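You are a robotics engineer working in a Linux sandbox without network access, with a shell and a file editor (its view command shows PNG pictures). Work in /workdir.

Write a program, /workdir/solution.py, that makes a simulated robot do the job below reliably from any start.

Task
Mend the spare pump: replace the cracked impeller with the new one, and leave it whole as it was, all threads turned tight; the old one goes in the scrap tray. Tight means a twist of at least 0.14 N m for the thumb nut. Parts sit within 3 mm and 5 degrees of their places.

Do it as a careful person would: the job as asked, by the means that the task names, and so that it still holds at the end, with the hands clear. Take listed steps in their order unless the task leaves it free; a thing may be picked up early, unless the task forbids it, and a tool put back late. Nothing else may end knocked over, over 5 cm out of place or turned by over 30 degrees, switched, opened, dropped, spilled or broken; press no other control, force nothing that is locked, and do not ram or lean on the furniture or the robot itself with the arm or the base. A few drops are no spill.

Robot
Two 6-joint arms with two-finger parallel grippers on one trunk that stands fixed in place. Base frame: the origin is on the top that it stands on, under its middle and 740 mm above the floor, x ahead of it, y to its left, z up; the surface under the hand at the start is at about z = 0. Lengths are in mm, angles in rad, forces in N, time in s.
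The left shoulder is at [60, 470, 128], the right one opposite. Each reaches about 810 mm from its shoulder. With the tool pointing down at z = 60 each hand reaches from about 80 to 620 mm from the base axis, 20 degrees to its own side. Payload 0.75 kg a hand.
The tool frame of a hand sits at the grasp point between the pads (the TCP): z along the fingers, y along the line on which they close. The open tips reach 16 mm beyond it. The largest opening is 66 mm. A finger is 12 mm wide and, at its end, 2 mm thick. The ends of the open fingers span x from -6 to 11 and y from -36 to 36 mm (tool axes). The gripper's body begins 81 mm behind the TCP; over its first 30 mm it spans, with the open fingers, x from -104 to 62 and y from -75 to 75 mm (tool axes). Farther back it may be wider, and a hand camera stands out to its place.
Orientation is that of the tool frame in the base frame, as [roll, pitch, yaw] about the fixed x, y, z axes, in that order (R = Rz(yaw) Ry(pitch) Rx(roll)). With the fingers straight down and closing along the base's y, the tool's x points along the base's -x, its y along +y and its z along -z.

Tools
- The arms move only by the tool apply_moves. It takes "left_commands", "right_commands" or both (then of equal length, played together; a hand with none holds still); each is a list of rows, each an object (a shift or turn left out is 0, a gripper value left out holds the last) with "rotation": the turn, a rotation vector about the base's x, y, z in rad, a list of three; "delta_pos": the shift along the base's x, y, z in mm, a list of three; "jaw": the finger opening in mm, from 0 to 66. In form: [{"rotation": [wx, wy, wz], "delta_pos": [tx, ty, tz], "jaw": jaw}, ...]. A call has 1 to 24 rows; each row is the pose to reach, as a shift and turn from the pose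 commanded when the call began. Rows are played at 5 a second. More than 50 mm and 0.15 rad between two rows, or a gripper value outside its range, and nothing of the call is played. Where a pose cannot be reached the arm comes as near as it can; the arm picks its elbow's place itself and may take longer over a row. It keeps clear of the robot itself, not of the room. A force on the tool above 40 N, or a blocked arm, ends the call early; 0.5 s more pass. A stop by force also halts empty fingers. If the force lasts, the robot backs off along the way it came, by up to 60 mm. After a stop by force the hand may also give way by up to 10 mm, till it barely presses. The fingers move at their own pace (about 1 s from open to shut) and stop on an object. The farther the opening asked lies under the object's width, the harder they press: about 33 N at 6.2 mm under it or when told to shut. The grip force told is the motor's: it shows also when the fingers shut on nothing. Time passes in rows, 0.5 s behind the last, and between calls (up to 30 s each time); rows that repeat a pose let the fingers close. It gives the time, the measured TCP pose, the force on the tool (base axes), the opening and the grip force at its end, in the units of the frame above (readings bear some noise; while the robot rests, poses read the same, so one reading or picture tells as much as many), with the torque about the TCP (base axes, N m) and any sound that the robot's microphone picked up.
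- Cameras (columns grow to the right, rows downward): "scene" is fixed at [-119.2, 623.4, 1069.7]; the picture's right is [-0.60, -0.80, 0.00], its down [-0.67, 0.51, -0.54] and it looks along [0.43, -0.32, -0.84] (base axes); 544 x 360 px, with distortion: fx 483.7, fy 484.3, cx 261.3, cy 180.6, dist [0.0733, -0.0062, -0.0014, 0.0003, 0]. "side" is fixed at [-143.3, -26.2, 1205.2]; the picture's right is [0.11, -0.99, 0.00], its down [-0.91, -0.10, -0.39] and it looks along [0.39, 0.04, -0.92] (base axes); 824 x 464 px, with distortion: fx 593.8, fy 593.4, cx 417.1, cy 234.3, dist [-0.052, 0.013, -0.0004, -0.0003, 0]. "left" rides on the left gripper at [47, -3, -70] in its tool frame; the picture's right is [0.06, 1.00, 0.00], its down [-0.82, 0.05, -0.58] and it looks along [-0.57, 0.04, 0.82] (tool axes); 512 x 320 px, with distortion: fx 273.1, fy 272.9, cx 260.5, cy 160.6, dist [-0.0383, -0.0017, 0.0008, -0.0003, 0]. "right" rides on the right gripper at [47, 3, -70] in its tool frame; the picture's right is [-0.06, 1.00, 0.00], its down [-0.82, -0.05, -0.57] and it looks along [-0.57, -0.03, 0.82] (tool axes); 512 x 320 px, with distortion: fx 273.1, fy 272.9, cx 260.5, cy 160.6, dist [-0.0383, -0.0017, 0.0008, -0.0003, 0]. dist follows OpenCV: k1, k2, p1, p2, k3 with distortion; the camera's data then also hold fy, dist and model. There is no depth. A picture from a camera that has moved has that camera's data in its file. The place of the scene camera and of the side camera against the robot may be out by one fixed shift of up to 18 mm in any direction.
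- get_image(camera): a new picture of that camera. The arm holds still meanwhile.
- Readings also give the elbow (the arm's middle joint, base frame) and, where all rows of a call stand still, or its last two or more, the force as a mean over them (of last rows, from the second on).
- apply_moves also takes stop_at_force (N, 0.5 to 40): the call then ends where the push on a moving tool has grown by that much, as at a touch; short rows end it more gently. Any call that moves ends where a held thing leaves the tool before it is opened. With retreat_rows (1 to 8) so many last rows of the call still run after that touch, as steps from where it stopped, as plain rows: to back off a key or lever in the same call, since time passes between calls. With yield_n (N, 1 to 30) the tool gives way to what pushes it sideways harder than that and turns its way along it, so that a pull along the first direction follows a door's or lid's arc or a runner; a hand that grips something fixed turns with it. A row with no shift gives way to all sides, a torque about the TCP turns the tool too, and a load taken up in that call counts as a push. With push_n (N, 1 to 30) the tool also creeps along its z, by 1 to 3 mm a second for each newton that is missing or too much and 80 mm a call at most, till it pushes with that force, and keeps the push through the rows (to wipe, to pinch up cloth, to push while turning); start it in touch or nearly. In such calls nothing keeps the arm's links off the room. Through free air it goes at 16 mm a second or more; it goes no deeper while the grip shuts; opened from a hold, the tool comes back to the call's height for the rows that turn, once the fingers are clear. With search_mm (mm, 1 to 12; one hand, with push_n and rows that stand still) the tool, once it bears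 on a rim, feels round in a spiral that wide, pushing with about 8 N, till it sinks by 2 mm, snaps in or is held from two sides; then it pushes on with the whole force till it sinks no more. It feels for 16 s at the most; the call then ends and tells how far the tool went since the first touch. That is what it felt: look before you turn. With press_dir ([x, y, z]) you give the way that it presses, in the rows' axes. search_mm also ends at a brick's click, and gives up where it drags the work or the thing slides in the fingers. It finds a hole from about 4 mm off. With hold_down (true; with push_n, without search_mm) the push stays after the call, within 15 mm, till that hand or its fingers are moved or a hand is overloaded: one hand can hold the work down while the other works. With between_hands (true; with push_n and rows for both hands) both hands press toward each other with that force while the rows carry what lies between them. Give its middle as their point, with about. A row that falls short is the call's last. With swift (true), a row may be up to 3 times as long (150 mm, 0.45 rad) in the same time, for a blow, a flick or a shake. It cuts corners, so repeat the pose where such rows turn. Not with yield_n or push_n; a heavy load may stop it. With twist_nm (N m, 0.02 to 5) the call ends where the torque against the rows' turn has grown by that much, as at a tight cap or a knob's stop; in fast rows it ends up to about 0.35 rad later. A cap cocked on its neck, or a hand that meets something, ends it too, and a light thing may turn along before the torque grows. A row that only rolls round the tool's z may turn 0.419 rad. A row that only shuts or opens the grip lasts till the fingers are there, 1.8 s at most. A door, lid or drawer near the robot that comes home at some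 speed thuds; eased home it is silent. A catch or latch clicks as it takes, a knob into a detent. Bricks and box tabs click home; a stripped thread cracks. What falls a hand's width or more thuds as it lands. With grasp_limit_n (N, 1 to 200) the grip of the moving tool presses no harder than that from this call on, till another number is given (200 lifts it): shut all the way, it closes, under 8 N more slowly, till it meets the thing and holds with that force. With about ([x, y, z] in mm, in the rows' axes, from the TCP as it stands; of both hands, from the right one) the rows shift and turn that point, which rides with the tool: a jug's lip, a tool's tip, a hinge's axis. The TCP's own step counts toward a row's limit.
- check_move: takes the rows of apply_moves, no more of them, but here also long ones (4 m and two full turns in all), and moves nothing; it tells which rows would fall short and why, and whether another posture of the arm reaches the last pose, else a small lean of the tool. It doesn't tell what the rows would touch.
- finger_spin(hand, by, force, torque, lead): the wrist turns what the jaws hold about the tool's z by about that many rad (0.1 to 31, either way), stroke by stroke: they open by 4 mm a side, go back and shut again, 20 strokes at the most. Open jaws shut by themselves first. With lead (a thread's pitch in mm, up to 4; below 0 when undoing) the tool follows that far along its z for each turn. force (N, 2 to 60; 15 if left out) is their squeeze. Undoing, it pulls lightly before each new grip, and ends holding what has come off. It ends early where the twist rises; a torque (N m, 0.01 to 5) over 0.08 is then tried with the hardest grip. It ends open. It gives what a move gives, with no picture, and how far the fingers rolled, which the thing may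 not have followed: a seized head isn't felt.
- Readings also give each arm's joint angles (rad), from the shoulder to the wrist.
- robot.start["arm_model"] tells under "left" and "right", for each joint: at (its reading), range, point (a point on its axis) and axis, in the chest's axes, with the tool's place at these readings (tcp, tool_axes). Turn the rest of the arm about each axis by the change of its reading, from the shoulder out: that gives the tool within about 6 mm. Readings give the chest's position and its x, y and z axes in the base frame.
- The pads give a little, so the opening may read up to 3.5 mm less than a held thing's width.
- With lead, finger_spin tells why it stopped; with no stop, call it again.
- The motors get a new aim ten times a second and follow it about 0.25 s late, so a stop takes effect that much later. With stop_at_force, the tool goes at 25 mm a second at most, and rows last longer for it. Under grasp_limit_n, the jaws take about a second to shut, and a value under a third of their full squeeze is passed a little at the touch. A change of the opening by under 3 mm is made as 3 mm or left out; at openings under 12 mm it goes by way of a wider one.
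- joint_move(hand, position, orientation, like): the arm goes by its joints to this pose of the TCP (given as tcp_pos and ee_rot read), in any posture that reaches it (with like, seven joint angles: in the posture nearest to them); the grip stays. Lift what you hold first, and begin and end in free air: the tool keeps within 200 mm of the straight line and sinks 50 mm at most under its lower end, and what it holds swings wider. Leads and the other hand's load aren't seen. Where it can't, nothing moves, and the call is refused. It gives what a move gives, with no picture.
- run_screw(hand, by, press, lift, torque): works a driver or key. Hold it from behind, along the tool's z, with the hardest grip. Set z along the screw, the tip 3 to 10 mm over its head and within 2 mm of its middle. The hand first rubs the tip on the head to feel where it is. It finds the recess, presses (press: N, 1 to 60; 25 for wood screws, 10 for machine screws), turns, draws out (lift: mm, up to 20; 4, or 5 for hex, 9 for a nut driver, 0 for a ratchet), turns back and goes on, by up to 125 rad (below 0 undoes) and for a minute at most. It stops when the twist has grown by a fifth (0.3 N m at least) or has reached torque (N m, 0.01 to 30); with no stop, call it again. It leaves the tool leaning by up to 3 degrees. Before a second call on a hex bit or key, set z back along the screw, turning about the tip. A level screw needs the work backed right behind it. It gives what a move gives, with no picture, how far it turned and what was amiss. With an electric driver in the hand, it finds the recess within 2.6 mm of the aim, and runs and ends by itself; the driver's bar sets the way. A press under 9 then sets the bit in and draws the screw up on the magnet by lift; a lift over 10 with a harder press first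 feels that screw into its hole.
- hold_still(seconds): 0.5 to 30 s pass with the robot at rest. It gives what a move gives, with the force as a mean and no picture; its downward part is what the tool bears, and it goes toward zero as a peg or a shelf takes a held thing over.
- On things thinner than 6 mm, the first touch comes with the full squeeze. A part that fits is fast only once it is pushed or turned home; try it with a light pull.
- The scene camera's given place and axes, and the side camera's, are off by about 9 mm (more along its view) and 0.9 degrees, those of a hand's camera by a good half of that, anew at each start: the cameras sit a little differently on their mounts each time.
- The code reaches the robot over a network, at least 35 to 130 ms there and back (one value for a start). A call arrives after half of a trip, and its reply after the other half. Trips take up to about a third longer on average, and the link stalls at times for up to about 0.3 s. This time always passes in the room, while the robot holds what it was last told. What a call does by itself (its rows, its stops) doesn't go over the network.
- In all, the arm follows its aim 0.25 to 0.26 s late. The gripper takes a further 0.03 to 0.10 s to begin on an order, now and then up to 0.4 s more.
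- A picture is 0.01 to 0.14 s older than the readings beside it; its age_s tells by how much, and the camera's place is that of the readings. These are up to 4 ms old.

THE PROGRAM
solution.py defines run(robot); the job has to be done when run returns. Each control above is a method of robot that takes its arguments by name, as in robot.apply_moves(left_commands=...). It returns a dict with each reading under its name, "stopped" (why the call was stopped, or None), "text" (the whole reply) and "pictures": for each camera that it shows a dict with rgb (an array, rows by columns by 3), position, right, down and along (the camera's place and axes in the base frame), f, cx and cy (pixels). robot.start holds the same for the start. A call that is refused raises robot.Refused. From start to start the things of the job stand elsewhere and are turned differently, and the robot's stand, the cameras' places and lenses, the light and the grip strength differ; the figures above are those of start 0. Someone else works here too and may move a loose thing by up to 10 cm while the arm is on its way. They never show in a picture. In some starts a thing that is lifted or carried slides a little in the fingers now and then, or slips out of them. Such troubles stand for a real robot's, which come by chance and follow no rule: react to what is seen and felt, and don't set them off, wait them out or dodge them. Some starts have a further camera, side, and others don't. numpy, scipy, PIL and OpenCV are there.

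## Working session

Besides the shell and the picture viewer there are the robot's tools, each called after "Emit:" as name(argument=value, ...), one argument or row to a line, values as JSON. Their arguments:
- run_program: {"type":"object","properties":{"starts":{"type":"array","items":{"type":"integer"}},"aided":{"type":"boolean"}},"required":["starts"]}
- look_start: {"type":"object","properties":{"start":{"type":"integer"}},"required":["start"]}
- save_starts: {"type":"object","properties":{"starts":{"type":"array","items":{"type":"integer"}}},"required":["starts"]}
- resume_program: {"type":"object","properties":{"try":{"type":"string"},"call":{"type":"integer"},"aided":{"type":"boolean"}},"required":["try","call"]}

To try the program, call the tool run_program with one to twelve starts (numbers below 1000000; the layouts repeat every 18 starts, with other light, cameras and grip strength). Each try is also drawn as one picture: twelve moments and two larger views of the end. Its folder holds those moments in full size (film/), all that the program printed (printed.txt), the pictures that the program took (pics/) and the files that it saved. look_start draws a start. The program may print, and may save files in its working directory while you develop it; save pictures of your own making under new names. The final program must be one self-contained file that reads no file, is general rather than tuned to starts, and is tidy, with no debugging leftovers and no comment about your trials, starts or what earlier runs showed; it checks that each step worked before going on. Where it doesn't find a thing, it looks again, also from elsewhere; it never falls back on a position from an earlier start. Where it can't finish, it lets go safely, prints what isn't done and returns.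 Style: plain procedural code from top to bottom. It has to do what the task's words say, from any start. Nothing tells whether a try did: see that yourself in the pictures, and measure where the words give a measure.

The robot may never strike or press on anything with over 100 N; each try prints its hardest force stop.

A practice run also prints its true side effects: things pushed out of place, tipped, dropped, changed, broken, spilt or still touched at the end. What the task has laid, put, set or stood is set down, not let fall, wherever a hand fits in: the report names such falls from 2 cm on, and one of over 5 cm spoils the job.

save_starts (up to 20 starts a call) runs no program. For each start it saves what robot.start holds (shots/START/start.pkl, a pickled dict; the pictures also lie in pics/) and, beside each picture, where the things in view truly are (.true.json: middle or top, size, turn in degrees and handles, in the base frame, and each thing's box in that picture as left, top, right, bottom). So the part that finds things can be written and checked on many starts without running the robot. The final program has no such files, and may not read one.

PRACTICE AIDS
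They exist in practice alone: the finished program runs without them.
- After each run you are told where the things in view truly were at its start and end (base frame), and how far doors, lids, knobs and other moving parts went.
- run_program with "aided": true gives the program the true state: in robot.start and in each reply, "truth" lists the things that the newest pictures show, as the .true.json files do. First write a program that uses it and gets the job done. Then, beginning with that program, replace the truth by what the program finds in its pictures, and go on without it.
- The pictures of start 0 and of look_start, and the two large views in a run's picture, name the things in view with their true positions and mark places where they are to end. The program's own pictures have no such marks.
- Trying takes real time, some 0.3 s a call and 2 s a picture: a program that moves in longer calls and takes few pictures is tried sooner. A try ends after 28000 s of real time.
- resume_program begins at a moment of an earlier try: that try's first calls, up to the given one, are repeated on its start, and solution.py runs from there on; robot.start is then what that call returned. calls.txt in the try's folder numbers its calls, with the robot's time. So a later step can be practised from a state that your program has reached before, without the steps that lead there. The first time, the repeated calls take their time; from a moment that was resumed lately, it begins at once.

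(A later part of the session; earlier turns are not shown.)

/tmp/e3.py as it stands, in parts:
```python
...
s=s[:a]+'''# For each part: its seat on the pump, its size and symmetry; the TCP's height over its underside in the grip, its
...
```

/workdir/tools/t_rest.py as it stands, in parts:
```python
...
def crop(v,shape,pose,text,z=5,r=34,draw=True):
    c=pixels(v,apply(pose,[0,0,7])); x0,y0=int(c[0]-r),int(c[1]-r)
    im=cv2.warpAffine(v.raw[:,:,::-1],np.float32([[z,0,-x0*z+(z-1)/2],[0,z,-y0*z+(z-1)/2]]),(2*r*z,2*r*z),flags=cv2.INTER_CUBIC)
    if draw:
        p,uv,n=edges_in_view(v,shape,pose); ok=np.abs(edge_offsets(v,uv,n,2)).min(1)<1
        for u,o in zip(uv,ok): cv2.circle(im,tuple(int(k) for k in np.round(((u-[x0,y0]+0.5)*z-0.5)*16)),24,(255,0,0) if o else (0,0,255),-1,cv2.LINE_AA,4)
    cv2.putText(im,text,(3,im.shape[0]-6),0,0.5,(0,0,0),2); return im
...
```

```bash
cd /workdir && md5sum solution.py && for d in runs/110_*; do echo "$d $(wc -l < $d/calls.txt) calls; scene/side pics: $(ls $d/pics | grep -c 'scene.png'); $(cut -d' ' -f4- $d/calls.txt | sort | uniq -c | tr -s ' \n' ' ')"; done; ls runs/110_start20028/film; python3 - <<'EOF'
from PIL import Image, ImageDraw
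import glob
ds=sorted(glob.glob('runs/110_*'))
im=Image.new('RGB',(1600,900))
for k,d in enumerate(ds):
    f=sorted(glob.glob(d+'/pics/*_left.png'),key=lambda s:int(s.split('/')[-1].split('_')[0]))[-1]
    a=Image.open(f).convert('RGB').crop((56,0,456,300)); ImageDraw.Draw(a).text((4,286),d[-5:]+' '+f.split('/')[-1],fill=(255,255,0))
    im.paste(a,(400*(k%4),300*(k//4)))
im.save('view/out.png')
EOF
```

```text
b866edde98d0e34a9f9eab246b7a74e8  solution.py
runs/110_start20001 854 calls; scene/side pics: 1;  777 apply_moves 77 get_image 
runs/110_start20002 868 calls; scene/side pics: 1;  793 apply_moves 75 get_image 
runs/110_start20004 872 calls; scene/side pics: 1;  800 apply_moves 72 get_image 
runs/110_start20008 904 calls; scene/side pics: 1;  826 apply_moves 78 get_image 
runs/110_start20009 894 calls; scene/side pics: 1;  814 apply_moves 80 get_image 
runs/110_start20012 931 calls; scene/side pics: 1;  854 apply_moves 77 get_image 
runs/110_start20014 1018 calls; scene/side pics: 3;  930 apply_moves 88 get_image 
runs/110_start20015 898 calls; scene/side pics: 1;  818 apply_moves 80 get_image 
runs/110_start20016 959 calls; scene/side pics: 1;  877 apply_moves 82 get_image 
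runs/110_start20017 864 calls; scene/side pics: 1;  788 apply_moves 76 get_image 
runs/110_start20023 895 calls; scene/side pics: 1;  811 apply_moves 84 get_image 
runs/110_start20028 1106 calls; scene/side pics: 3;  1004 apply_moves 102 get_image 
00_0s.png
01_60s.png
02_101s.png
03_171s.png
04_268s.png
05_422s.png
06_679s.png
07_838s.png
08_1030s.png
09_1166s.png
10_1437s.png
11_1700s.png
```

View /workdir/view/out.png

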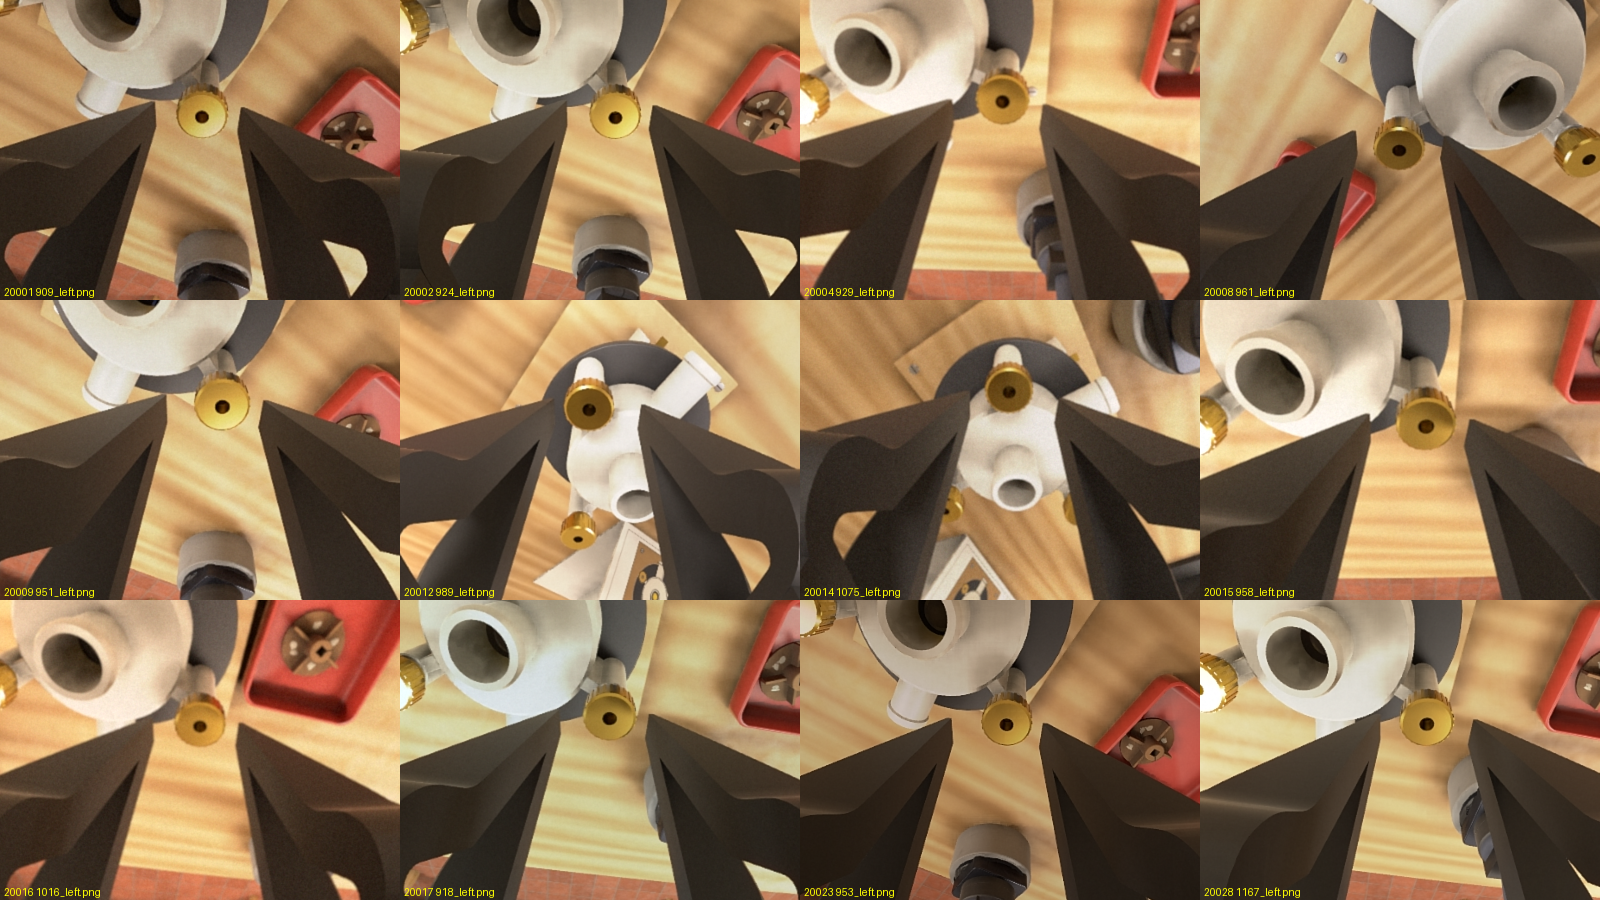

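View /workdir/runs/110_start20028/film.png

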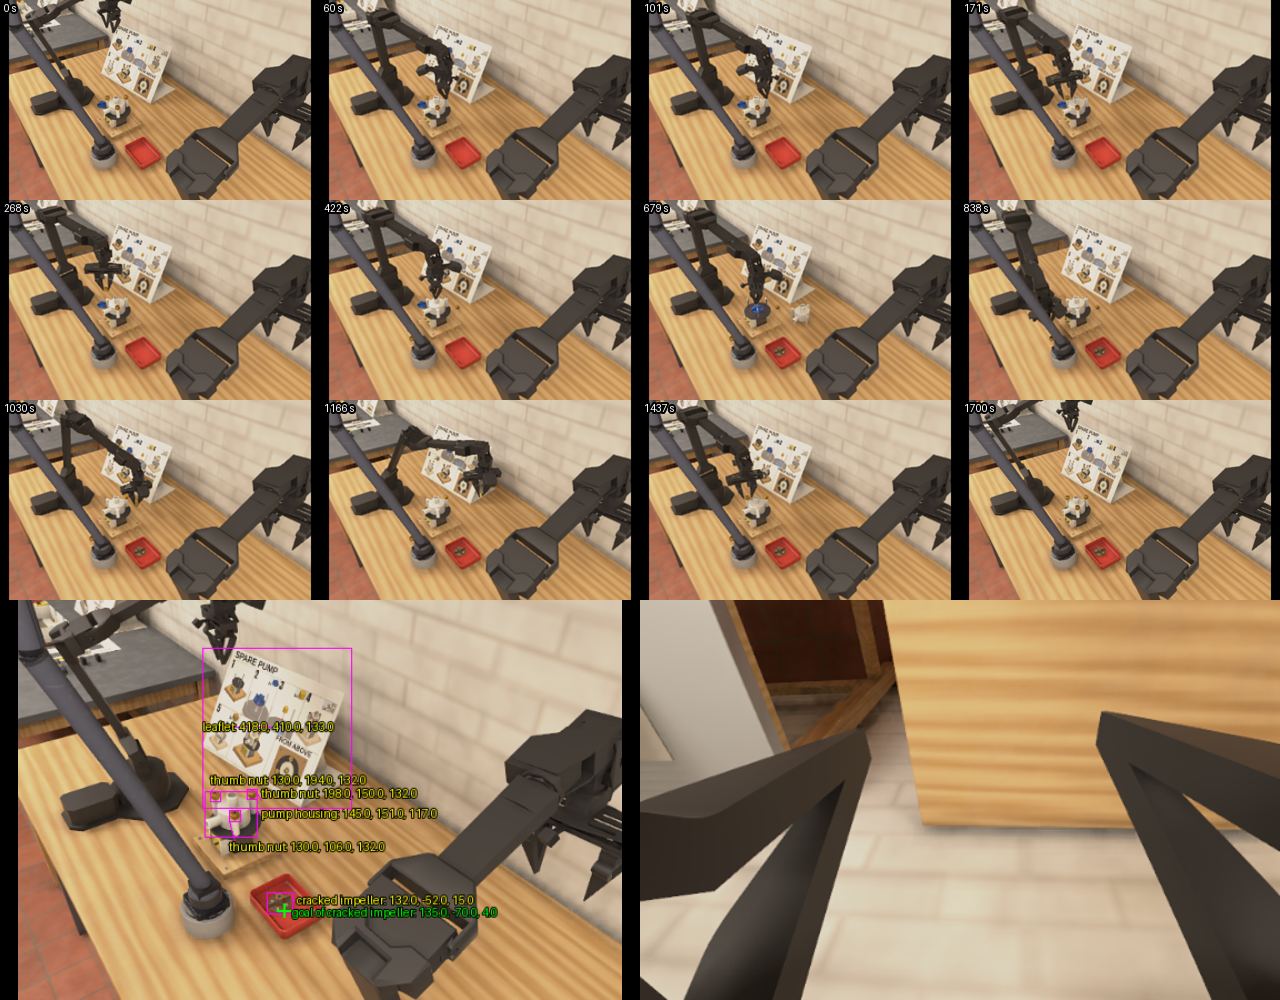

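```bash
cd /workdir; md5sum solution.py /tmp/final_110.py; wc -l solution.py; ls runs | grep '^110'; for s in 20014 20028; do echo == $s; cat runs/110_start$s/printed.txt | head -30; ls runs/110_start$s; ls runs/110_start$s/pics | grep -E 'scene|side' | grep png | tr '\n' ' '; echo; done
```

```text
b866edde98d0e34a9f9eab246b7a74e8  solution.py
b866edde98d0e34a9f9eab246b7a74e8  /tmp/final_110.py
1894 solution.py
110_start20001
110_start20002
110_start20004
110_start20008
110_start20009
110_start20012
110_start20014
110_start20015
110_start20016
110_start20017
110_start20023
110_start20028
== 20014
Done: the new impeller is in, the pump is closed and tight, and the old impeller is in the tray.
calls.txt
film
film.png
pics
printed.txt
solution.py
000_scene.png 000_side.png 286_side.png 287_scene.png 289_side.png 290_scene.png 
== 20028
Done: the new impeller is in, the pump is closed and tight, and the old impeller is in the tray.
calls.txt
film
film.png
pics
printed.txt
solution.py
000_scene.png 000_side.png 727_side.png 728_scene.png 730_side.png 731_scene.png 
```

```bash
cd /workdir; sed -n 1,12p runs/110_start20028/calls.txt; wc -l runs/110_start*/calls.txt
```

```text
1 5.5 s apply_moves
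2 7.3 s apply_moves
3 7.5 s get_image
4 9.3 s apply_moves
5 9.5 s get_image
6 10.3 s get_image
7 17.5 s apply_moves
8 17.6 s get_image
9 21.2 s apply_moves
10 21.4 s get_image
11 26.2 s apply_moves
12 29.5 s apply_moves
   854 runs/110_start20001/calls.txt
   868 runs/110_start20002/calls.txt
   872 runs/110_start20004/calls.txt
   904 runs/110_start20008/calls.txt
   894 runs/110_start20009/calls.txt
   931 runs/110_start20012/calls.txt
  1018 runs/110_start20014/calls.txt
   898 runs/110_start20015/calls.txt
   959 runs/110_start20016/calls.txt
   864 runs/110_start20017/calls.txt
   895 runs/110_start20023/calls.txt
  1106 runs/110_start20028/calls.txt
 11063 total
```

```bash
cd /workdir; for s in 20014 20028; do echo == $s; ls runs/110_start$s/pics | grep png | tr '\n' ' '; echo; done
```

```text
== 20014
000_left.png 000_right.png 000_scene.png 000_side.png 005_left.png 007_left.png 008_left.png 011_left.png 013_left.png 018_left.png 022_left.png 024_left.png 030_left.png 086_left.png 101_left.png 1028_left.png 1061_left.png 106_left.png 1075_left.png 168_left.png 182_left.png 187_left.png 199_left.png 243_left.png 256_left.png 262_left.png 271_left.png 283_left.png 286_side.png 287_scene.png 289_side.png 290_scene.png 293_left.png 296_left.png 299_left.png 302_left.png 309_left.png 343_left.png 349_left.png 371_left.png 376_left.png 385_left.png 400_left.png 405_left.png 409_left.png 417_left.png 430_left.png 449_left.png 453_left.png 456_left.png 459_left.png 464_left.png 470_left.png 482_left.png 490_left.png 528_left.png 535_left.png 543_left.png 545_left.png 557_left.png 561_left.png 581_left.png 586_left.png 590_left.png 603_left.png 608_left.png 637_left.png 643_left.png 646_left.png 652_left.png 666_left.png 673_left.png 683_left.png 697_left.png 733_left.png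 770_left.png 776_left.png 784_left.png 786_left.png 801_left.png 809_left.png 832_left.png 878_left.png 915_left.png 934_left.png 939_left.png 942_left.png 944_left.png 959_left.png 969_left.png 973_left.png 989_left.png 
== 20028
000_left.png 000_right.png 000_scene.png 000_side.png 004_left.png 006_left.png 007_left.png 010_left.png 012_left.png 016_left.png 019_left.png 021_left.png 026_left.png 082_left.png 095_left.png 100_left.png 1036_left.png 1041_left.png 1044_left.png 1052_left.png 1064_left.png 1068_left.png 1084_left.png 1124_left.png 1167_left.png 148_left.png 162_left.png 174_left.png 180_left.png 226_left.png 238_left.png 250_left.png 255_left.png 267_left.png 280_left.png 286_left.png 299_left.png 312_left.png 316_left.png 319_left.png 322_left.png 325_left.png 331_left.png 339_left.png 363_left.png 368_left.png 371_left.png 374_left.png 379_left.png 386_left.png 396_left.png 403_left.png 432_left.png 439_left.png 442_left.png 444_left.png 459_left.png 467_left.png 480_left.png 485_left.png 489_left.png 507_left.png 511_left.png 516_left.png 528_left.png 534_left.png 558_left.png 562_left.png 569_left.png 575_left.png 588_left.png 592_left.png 614_left.png 651_left.png 689_left.png 695_left.png 702_left.png 704_left.png 722_left.png 727_side.png 728_scene.png 730_side.png 731_scene.png 733_left.png 736_left.png 743_left.png 749_left.png 756_left.png 763_left.png 789_left.png 792_left.png 800_left.png 832_left.png 835_left.png 844_left.png 869_left.png 873_left.png 880_left.png 914_left.png 917_left.png 919_left.png 933_left.png 937_left.png 947_left.png 959_left.png 998_left.png 
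```

```bash
cd /workdir; cat solution.py | sed -n 1,420p
```

```text
"""Replace the pump's impeller with the left hand, guided by its camera.

Lengths are in mm and angles in rad. Poses are 4x4 matrices in the base frame.
The frame of each part has its origin on the part's axis, at its underside.
"""
from types import SimpleNamespace

import cv2
import numpy as np
from numpy.linalg import inv, norm
from scipy import ndimage
from scipy.optimize import least_squares
from scipy.spatial.transform import Rotation

# The pump, in its own frame: origin on the table under the shaft, outlet toward -x.
PLATE = 17.0
DECK = 83.0
STUD_ANGLES = np.radians([0.0, 115.0, -115.0])
STUD_CIRCLE = 48.0
NUT_SEAT = 123.7
OVER_ALL = 168.0
PITCH = 0.8
THREAD = 4.9
TIGHT = 0.21

# The hand.
DOWN = np.diag([-1.0, 1.0, -1.0])
TIP = 16.0
JOINTS = [0, 1, 3, 4, 5, 6]
SHAKE = np.array([8.0, 0.0, 0.0, 8.0, 0.0, 25.0]) / 1000
SAG = np.array([0.0, -5.0, -7.0, 0.0, 0.0, 0.0]) / 1000
# Boxes round the shut fingers, and round the camera, rail and bracket: height over the TCP, back, front, half width.
FINGER_BOXES = [(-TIP, -11, 6, 6), (0, -16, 13, 15), (15, -21, 20, 22), (30, -26, 26, 29)]
BODY_BOXES = [(54, -63, 0, 18), (66, -24, 24, 76), (81, -35, 108, 24), (140, -35, 35, 35)]

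# How far the fingers may slant at the table with the camera, or with the bracket, on the low side.
SLANTS = (0.78, -0.63)
# A part that is tilted by more than this is put right before it is picked up.
ASKEW = 0.12

S = SimpleNamespace()


class Failed(Exception):
    """A step did not work and cannot be put right."""


class Slipped(Failed):
    """The held part has left the fingers."""


# ---------------------------------------------------------------- geometry

def frame(rotation=np.eye(3), origin=(0, 0, 0)):
    pose = np.eye(4)
    pose[:3, :3] = rotation
    pose[:3, 3] = origin
    return pose


def shift(x=0.0, y=0.0, z=0.0):
    return frame(origin=(x, y, z))


def turn(vector):
    return Rotation.from_rotvec(vector).as_matrix()


def spin(angle):
    return frame(turn([0, 0, angle]))


def rotvec(matrix):
    return Rotation.from_matrix(matrix[:3, :3]).as_rotvec()


def nudge(six):
    return frame(turn(six[:3]), six[3:])


def apply(pose, points):
    return np.asarray(points, float) @ pose[:3, :3].T + pose[:3, 3]


def heading(pose):
    return np.arctan2(pose[1, 0], pose[0, 0])


def wrap(angle, period=2 * np.pi):
    return (angle + period / 2) % period - period / 2


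def hand_down(position, yaw):
    """The tool pointing straight down, its camera looking toward the direction yaw."""
    return frame(turn([0, 0, yaw]) @ DOWN, position)


def hand_yaw(pose):
    return np.arctan2(-pose[0, 1], pose[1, 1])


# ---------------------------------------------------------------- pictures

# Columns: brightness, red against blue ("warm"), green against both.
CHANNELS = np.array([[1 / 3, 1, -0.5], [1 / 3, 0, 1], [1 / 3, -1, -0.5]], np.float32)


def project(view, points):
    """Pixels of points that are given in the camera's frame."""
    depth = np.maximum(points[..., 2], 1.0)
    x, y = points[..., 0] / depth, points[..., 1] / depth
    k1, k2, p1, p2 = view.dist[:4]
    r2 = np.minimum(x * x + y * y, 2.0)
    k = 1 + k1 * r2 + k2 * r2 * r2
    u = x * k + 2 * p1 * x * y + p2 * (r2 + 2 * x * x)
    v = y * k + p1 * (r2 + 2 * y * y) + 2 * p2 * x * y
    return np.stack([u, v], -1) * view.focal + view.centre


def pixels(view, points):
    return project(view, apply(inv(view.pose), points))


def sample(image, uv, outside=None):
    """Values of an image at an array of pixels of any shape."""
    flat = uv.reshape(-1, 2).astype(np.float32)
    grid = np.resize(flat, (len(flat) // 1024 + 1, 1024, 2))
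    border = cv2.BORDER_REPLICATE if outside is None else cv2.BORDER_CONSTANT
    values = cv2.remap(image, grid, None, cv2.INTER_LINEAR, borderMode=border, borderValue=outside or 0)
    return values.reshape((-1,) + image.shape[2:])[:len(flat)].reshape(uv.shape[:-1] + image.shape[2:])


def make_view(picture):
    """A picture, also in the three CHANNELS, with its camera."""
    rgb = cv2.GaussianBlur(picture["rgb"].astype(np.float32), (0, 0), 0.6) + 25
    axes = np.array([picture["right"], picture["down"], picture["along"]]).T
    return SimpleNamespace(
        rgb=rgb, colour=np.log(rgb) @ CHANNELS,
        pose=frame(turn(rotvec(axes)), picture["position"]),
        focal=np.array([picture["f"], picture.get("fy", picture["f"])]),
        centre=np.array([picture["cx"], picture["cy"]]),
        dist=np.array(picture.get("dist", np.zeros(5)), float),
        blind=np.pad(np.zeros(np.array(rgb.shape[:2]) - 6, np.float32), 3, constant_values=1))


# ---------------------------------------------------------------- fitting shapes to pictures
# A shape is a list of items (kind, pose, sizes...). "drum" and "block" are solids that hide
# what lies behind them; the other kinds are edges that should show in a picture: a "line", a
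# cylinder's "sides", a "ring", its "near" or "far" half, or the half that outlines a "top" or "bottom".

def placed(shape, pose):
    return [(item[0], pose @ item[1]) + item[2:] for item in shape]


def solids(shape):
    return [item for item in shape if item[0] in ("drum", "block")]


def rings(radii, heights, count=24):
    angle = np.arange(count) * 2 * np.pi / count
    return np.array([(r * np.cos(a), r * np.sin(a), z) for r in radii for z in heights for a in angle])


def hull(shape):
    """Points round both ends of each of a shape's drums."""
    return np.vstack([apply(item[1], rings(item[2:3], item[3:], 12)) for item in shape if item[0] == "drum"])


def hidden(points, eye, shape):
    """Which of the points the solids of a shape hide from the eye."""
    out = np.zeros(len(points), bool)
    for kind, pose, *size in solids(shape):
        local = inv(pose)
        start = apply(local, eye)
        ray = apply(local, points) - start
        length = norm(ray, axis=1)
        ray = ray / length[:, None] + 1e-9
        if kind == "drum":
            radius, bottom, top = size
            a = ray[:, 0] ** 2 + ray[:, 1] ** 2
            b = ray[:, :2] @ start[:2]
            root = np.sqrt(np.maximum(b * b - a * (start[:2] @ start[:2] - (radius - 0.15) ** 2), 0))
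            ends = (np.array([[bottom + 0.1], [top - 0.1]]) - start[2]) / ray[:, 2]
            enter = np.maximum((-b - root) / a, ends.min(0))
            leave = np.minimum((-b + root) / a, ends.max(0))
        else:
            ends = (np.array([np.add(size[0], 0.1), np.add(size[1], -0.1)])[:, None] - start) / ray
            enter, leave = ends.min(0).max(1), ends.max(0).min(1)
        out |= (leave > np.maximum(enter, 0)) & (enter < length - 0.6)
    return out


def outline(shape, eye):
    """Points along the edges of a shape as seen from the eye, and the edges' directions there."""
    points, directions = [np.zeros((0, 3))], [np.zeros((0, 3))]
    for kind, pose, *size in shape:
        if kind in ("drum", "block"):
            continue
        x, y, z = apply(inv(pose), eye)
        steps = (np.arange(size[-1]) + 0.5) / size[-1]
        if kind == "line":
            start, end = np.array(size[:2], float)
            along = start + steps[:, None] * (end - start)
            way = np.tile((end - start) / norm(end - start), (len(steps), 1))
        elif kind == "sides":
            radius, bottom, top = size[:3]
            if np.hypot(x, y) < 1.3 * radius:
                continue
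            angle = np.repeat(np.arctan2(y, x) + np.array([1, -1]) * np.arccos(radius / np.hypot(x, y)), len(steps))
            along = np.c_[radius * np.cos(angle), radius * np.sin(angle), np.tile(bottom + steps * (top - bottom), 2)]
            way = np.tile([0.0, 0.0, 1.0], (len(angle), 1))
        else:
            radius, height = size[:2]
            angle = 2 * np.pi * steps
            near = x * np.cos(angle) + y * np.sin(angle) > radius
            halves = {"ring": near | ~near, "near": near, "far": ~near,
                      "top": near ^ (z > height), "bottom": near ^ (z < height)}
            angle = angle[halves[kind]]
            along = np.c_[radius * np.cos(angle), radius * np.sin(angle), np.full(len(angle), height)]
            way = np.c_[-np.sin(angle), np.cos(angle), np.zeros(len(angle))]
        points.append(apply(pose, along))
        directions.append(way @ pose[:3, :3].T)
    return np.vstack(points), np.vstack(directions)


def edges_in_view(view, shape, pose, others=()):
    """The edge points of a shape that the camera can see, their pixels and their normals."""
    to_camera = inv(view.pose) @ pose
    eye = inv(to_camera)[:3, 3]
    points, directions = outline(shape, eye)
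    uv = project(view, apply(to_camera, points))
    along = project(view, apply(to_camera, points + 0.1 * directions)) - uv
    normal = along[:, ::-1] * [1, -1] / (norm(along, axis=1)[:, None] + 1e-9)
    seen = sample(view.blind, uv, 1) < 0.1
    seen[seen] = ~hidden(points[seen], eye, list(shape) + placed(others, inv(pose)))
    return points[seen], uv[seen], normal[seen]


def edge_offsets(view, uv, normal, reach):
    """For each point, how far along its normal the picture has steps in colour (inf: none)."""
    steps = np.arange(-reach - 1.5, reach + 1.51, 0.5)
    line = uv[:, None] + normal[:, None] * steps[:, None]
    aside = (normal[:, ::-1] * [1, -1])[:, None]
    profile = np.mean([sample(view.rgb, line + k * aside) for k in (-1, 0, 1)], 0)
    profile = profile / profile.mean(1)[:, None] @ CHANNELS
    slope = norm(profile[:, 4:] - profile[:, :-4], axis=2) / 2
    before, here, after = slope[:, :-2], slope[:, 1:-1], slope[:, 2:]
    peak = (here >= before) & (here > after) & (here > 0.03) & (here > 0.3 * slope.max(1)[:, None])
    offset = steps[3:-3] + 0.25 * (before - after) / np.minimum(before - 2 * here + after, -1e-9)
    return np.where(peak, offset, np.inf)


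def slide_onto_edges(view, shape, pose, reach, others=()):
    """The pose shifted across the view to where the shape's outline meets the most contrast."""
    points, uv, normal = edges_in_view(view, shape, pose, others)
    if len(points) < 10:
        return pose
    keep = slice(None, None, len(points) // 200 + 1)
    grid = np.linspace(-reach, reach, 2 * int(reach / 1.5) + 1)
    moves = np.stack(np.meshgrid(grid, grid), -1).reshape(-1, 2)
    at, across = uv[keep, None] + moves, 1.5 * normal[keep, None]
    smooth = cv2.GaussianBlur(view.colour, (0, 0), 1.0)
    contrast = norm(sample(smooth, at + across) - sample(smooth, at - across), axis=2)
    best = moves[(np.minimum(contrast, 0.3) * (1 - sample(view.blind, at, 1))).mean(0).argmax()]
    depth = np.median(apply(inv(view.pose) @ pose, points)[:, 2])
    return shift(*view.pose[:3, :2] @ (best * depth / view.focal)) @ pose


def fit_shape(view, shape, pose, slack, others=(), reaches=(6, 4, 3, 2), prior=None):
    """Fit a shape's pose to the picture's edges, held to the prior by the six slacks.

    Returns the pose and the share of the shape's visible edges that the picture shows.
    """
    prior = pose if prior is None else prior
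    stiffness = 1 / np.square(slack)
    to_camera = inv(view.pose)
    for reach in reaches:
        points, uv, normal = edges_in_view(view, shape, pose, others)
        if len(points) < 12:
            return pose, 0.0
        offsets = edge_offsets(view, uv, normal, reach)
        for _ in range(4):
            now = project(view, apply(to_camera @ pose, points))
            gaps = offsets - ((now - uv) * normal).sum(1)[:, None]
            gap = np.clip(gaps[np.arange(len(gaps)), np.abs(gaps).argmin(1)], -99, 99)
            weight = (np.abs(gap) < reach) / (1 + (3 * gap / reach) ** 2)
            slope = np.stack([((project(view, apply(to_camera @ pose @ nudge(e), points)) - now) * normal).sum(1)
                              for e in np.eye(6) * 1e-4], 1) / 1e-4
            off = inv(prior) @ pose
            pull = stiffness * np.r_[rotvec(off), off[:3, 3]]
            pose = pose @ nudge(np.linalg.solve(slope.T @ (slope * weight[:, None]) + np.diag(stiffness),
                                                slope.T @ (weight * gap) - pull))
    return pose, float(np.mean(np.abs(gap) < 1.0))


def best_of(fits):
    return max(fits, key=lambda fit: fit[1])


# ---------------------------------------------------------------- the shapes of the things

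def stud_pose(index, height=0.0):
    return spin(STUD_ANGLES[index]) @ shift(STUD_CIRCLE, 0, height)


def stand_shape():
    here = frame()
    shape = [("drum", here, 57.5, 75, DECK), ("block", here, (-50, -30, 17), (30, 30, 72)),
             ("far", here, 57.5, DECK, 100), ("near", here, 57.5, 75, 100),
             ("ring", here, 34.07, DECK, 60), ("ring", here, 31.3, DECK, 60)]
    for index in range(3):
        stud = stud_pose(index)
        shape += [("drum", stud, 2.3, DECK, 132), ("sides", stud, 2.34, 86, 120, 10), ("near", stud, 2.34, DECK, 8),
                  ("sides", stud, 2.5, 125, 131, 3), ("far", stud, 2.5, 131.8, 8)]
    for quarter in range(4):
        side = spin(quarter * np.pi / 2)
        shape += [("line", side, (74.6, -73, 17), (74.6, 73, 17), 24),
                  ("ring", side @ shift(61.7, 61.7), 4.2, 19.5, 12)]
    return shape


def housing_shape(lying=False):
    here = frame()
    outlet = frame(turn([0, -np.pi / 2, 0]), (0, 0, 17))
    shape = [("drum", here, 35, 0, 39.3), ("drum", here, 12.1, 39, 67.8), ("drum", outlet, 11, 0, 63),
             ("ring", here, 35, 38.8, 60), ("near", here, 35, 0, 60), ("sides", here, 35, 3, 37, 8),
             ("ring", here, 9.3, 67.8, 24), ("sides", outlet, 10.6, 38, 54, 6)]
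    shape += [("far", here, 35, 0, 60), ("sides", here, 11.4, 42, 60, 6), ("top", here, 11.4, 67.8, 24),
              ("top", outlet, 10.6, 63, 24)] * lying
    for index in range(3):
        boss = stud_pose(index)
        shape += [("drum", boss, 7.82, 0, 40.1), ("block", boss, (-16, -3, 0), (-4, 3, 38)),
                  ("sides", boss, 7.82, 3, 38, 8), ("near", boss, 7.82, 0, 16), ("far", boss, 7.82, 40.1, 20),
                  ("ring", boss, 3.6, 40.1, 10)]
        shape += [("far", boss, 7.82, 0, 16), ("ring", boss, 3.6, 0, 10)] * lying
    return shape


def nut_shape(lying=False):
    here = frame()
    shape = [("drum", here, 10.33, 6.6, 15.2), ("drum", here, 6.7, 0, 7),
             ("top", here, 10.33, 15, 48), ("bottom", here, 10.33, 6.6, 48), ("sides", here, 10.33, 7.3, 14.3, 4),
             ("ring", here, 2.6, 16, 16), ("ring", here, 2.6, 0, 16)]
    return shape + [("bottom", here, 6.7, 0, 30), ("sides", here, 6.7, 0.7, 4.5, 3)] * lying


def cap_shape(lying=False):
    here = frame()
    return [("drum", here, 7.58, 0, 10.5), ("bottom", here, 7.58, 0, 56), ("sides", here, 7.58, 1, 9.5, 6 + 4 * lying),
            ("top", here, 6.2, 12, 48) if lying else ("top", here, 7.58, 10, 56)]


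def impeller_shape(lying=False):
    here = frame()
    shape = [("drum", here, 25, 0, 3), ("top", here, 25, 3, 60), ("bottom", here, 25, 0 if lying else 0.8, 60),
             ("drum", here, 8.4, 0, 21.5), ("ring", here, 8.4, 21.5, 30), ("sides", here, 8.4, 13, 20, 4)]
    for quarter in range(4):
        vane = spin(quarter * np.pi / 2)
        shape += [("block", vane, (8, -1.17, 1), (25, 1.17, 12.7)), ("line", vane, (3, -2.4, 22), (3, 2.4, 22), 4)]
        shape += [("line", vane, (3, -2.4, 0), (3, 2.4, 0), 4)] * lying
        shape += [("line", vane, (10, side, 12.7), (24, side, 12.7), 6) for side in (-1.17, 1.17)]
    return shape


# For each part: its seat on the pump, its size and symmetry; the TCP's height over its underside in the grip, its
# width there and the opening to come with; how far over its seat it meets its stud or shaft, how far over it
# a light push leaves it, and the push that takes it home.
# For when it has fallen: the height of its middle, its usual tilts (angle, height of the middle over the table),
# and its holds (greatest tilt, opening to come with, points of which the pads take the highest).
IMPELLER = dict(shape=impeller_shape(), seat=shift(z=85), radius=25, height=22, symmetry=4,
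                grip=30, width=15.3, jaw=30, entry=28.5, rest=17.5, push=35,
                lying=impeller_shape(True), middle=1.5, tilts=[(2.39, 20.8), (2.64, 22), (np.pi, 20.5)],
                holds=[(0.8, 35, [(0, 0, 20.5)]), (np.pi, 64, [(0, 0, 1.5)])])
CAP = dict(shape=cap_shape(), seat=shift(z=107.6), radius=8, height=12, symmetry=60,
           grip=17.5, width=13.7, jaw=28, entry=5.9, rest=1.5, push=30,
           lying=cap_shape(True), middle=6, tilts=[(np.pi / 2, 7.6), (np.pi, 6)],
           holds=[(np.pi, 31, [(0, 0, 6)])], bored=False)
HOUSING = dict(shape=housing_shape(), seat=shift(z=DECK), radius=62, height=68, symmetry=1,
               grip=63, width=22.7, jaw=38, entry=49.5, rest=1.5, push=13,
               lying=housing_shape(True), middle=24, tilts=[],
               holds=[(1.9, 42, [(0, 0, 55)]), (np.pi, 34, [stud_pose(index, 26)[:3, 3] for index in range(3)])])
NUT = dict(shape=nut_shape(), radius=11, height=16, symmetry=60,
           grip=22, width=19.4, jaw=31, entry=8.8, rest=THREAD, push=10,
           lying=nut_shape(True), middle=11, tilts=[(0.88, 12.1), (np.pi / 2, 10.3), (np.pi, 5)],
           holds=[(np.pi, 36, [(0, 0, 11)])], bored=True)
NUTS = ["first nut", "second nut", "third nut"]
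SMALL = ["cap", *NUTS]
PARTS = {name: SimpleNamespace(**values, hull=hull(values["shape"])) for name, values in [
    ("old impeller", IMPELLER), ("new impeller", IMPELLER), ("cap", CAP), ("housing", HOUSING),
    *[(name, dict(NUT, seat=stud_pose(index, NUT_SEAT))) for index, name in enumerate(NUTS)]]}
STAND = stand_shape()


def pump_shape(without=None):
    """The stand with the parts that are on it now."""
    parts = [placed(PARTS[name].shape, pose) for name, pose in S.fitted.items() if name != without]
    return sum(parts, STAND)


def finger_corners(opening, side):
    """Corners of a finger's outline from the hand camera: outer edge, tip and far edge."""
    corners = np.array([(15.1, 15.4, -15), (9.1, 1.6, TIP), (9.1, 0, TIP), (-0.8, -0.1, TIP), (-12, 3, -15)])
    return (corners + [0, opening / 2, 0]) * [1, side, 1]


# ---------------------------------------------------------------- the arm

def arm(joints):
    """The tool's pose at these joint angles, and its Jacobian (turn first, then shift)."""
    pose, axes, points = shift(*S.chest), [], []
    for angle, index in zip(joints, JOINTS):
        axis = np.array(S.model["axis"][index]) / norm(S.model["axis"][index])
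        point = np.array(S.model["point"][index])
        axes.append(pose[:3, :3] @ axis)
        points.append(apply(pose, point))
        rotation = turn(axis * (angle - S.model["at"][index]))
        pose = pose @ frame(rotation, point - rotation @ point)
    pose = pose @ frame(turn(rotvec(np.array(S.model["tool_axes"]).T)), S.model["tcp"])
    return pose, np.vstack([np.transpose(axes), np.cross(axes, pose[:3, 3] - np.array(points)).T])
```

```bash
cd /workdir; cat > /tmp/mos.py <<'E'
import sys
from PIL import Image, ImageDraw
run, out, cols = sys.argv[1], sys.argv[2], int(sys.argv[3])
names = sys.argv[4:]
W,H=512,320
rows=(len(names)+cols-1)//cols
im=Image.new('RGB',(W*cols,H*rows))
for i,n in enumerate(names):
    r = run
    if ':' in n: r, n = n.split(':')
    p=Image.open(f'runs/110_start{r}/pics/{n}.png').convert('RGB').resize((W,H))
    d=ImageDraw.Draw(p); d.rectangle([0,0,150,14],fill='black'); d.text((3,1),f'{r} {n}',fill='white')
    im.paste(p,((i%cols)*W,(i//cols)*H))
im.save(out)
E
python3 /tmp/mos.py 20014 /tmp/m14.png 3 243_left 256_left 262_left 271_left 283_left 293_left 296_left 299_left 302_left 309_left 343_left 349_left
python3 /tmp/mos.py 20028 /tmp/m28.png 3 689_left 695_left 702_left 704_left 722_left 733_left 736_left 743_left 749_left 756_left 763_left 789_left
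```

```text
(no output)
```

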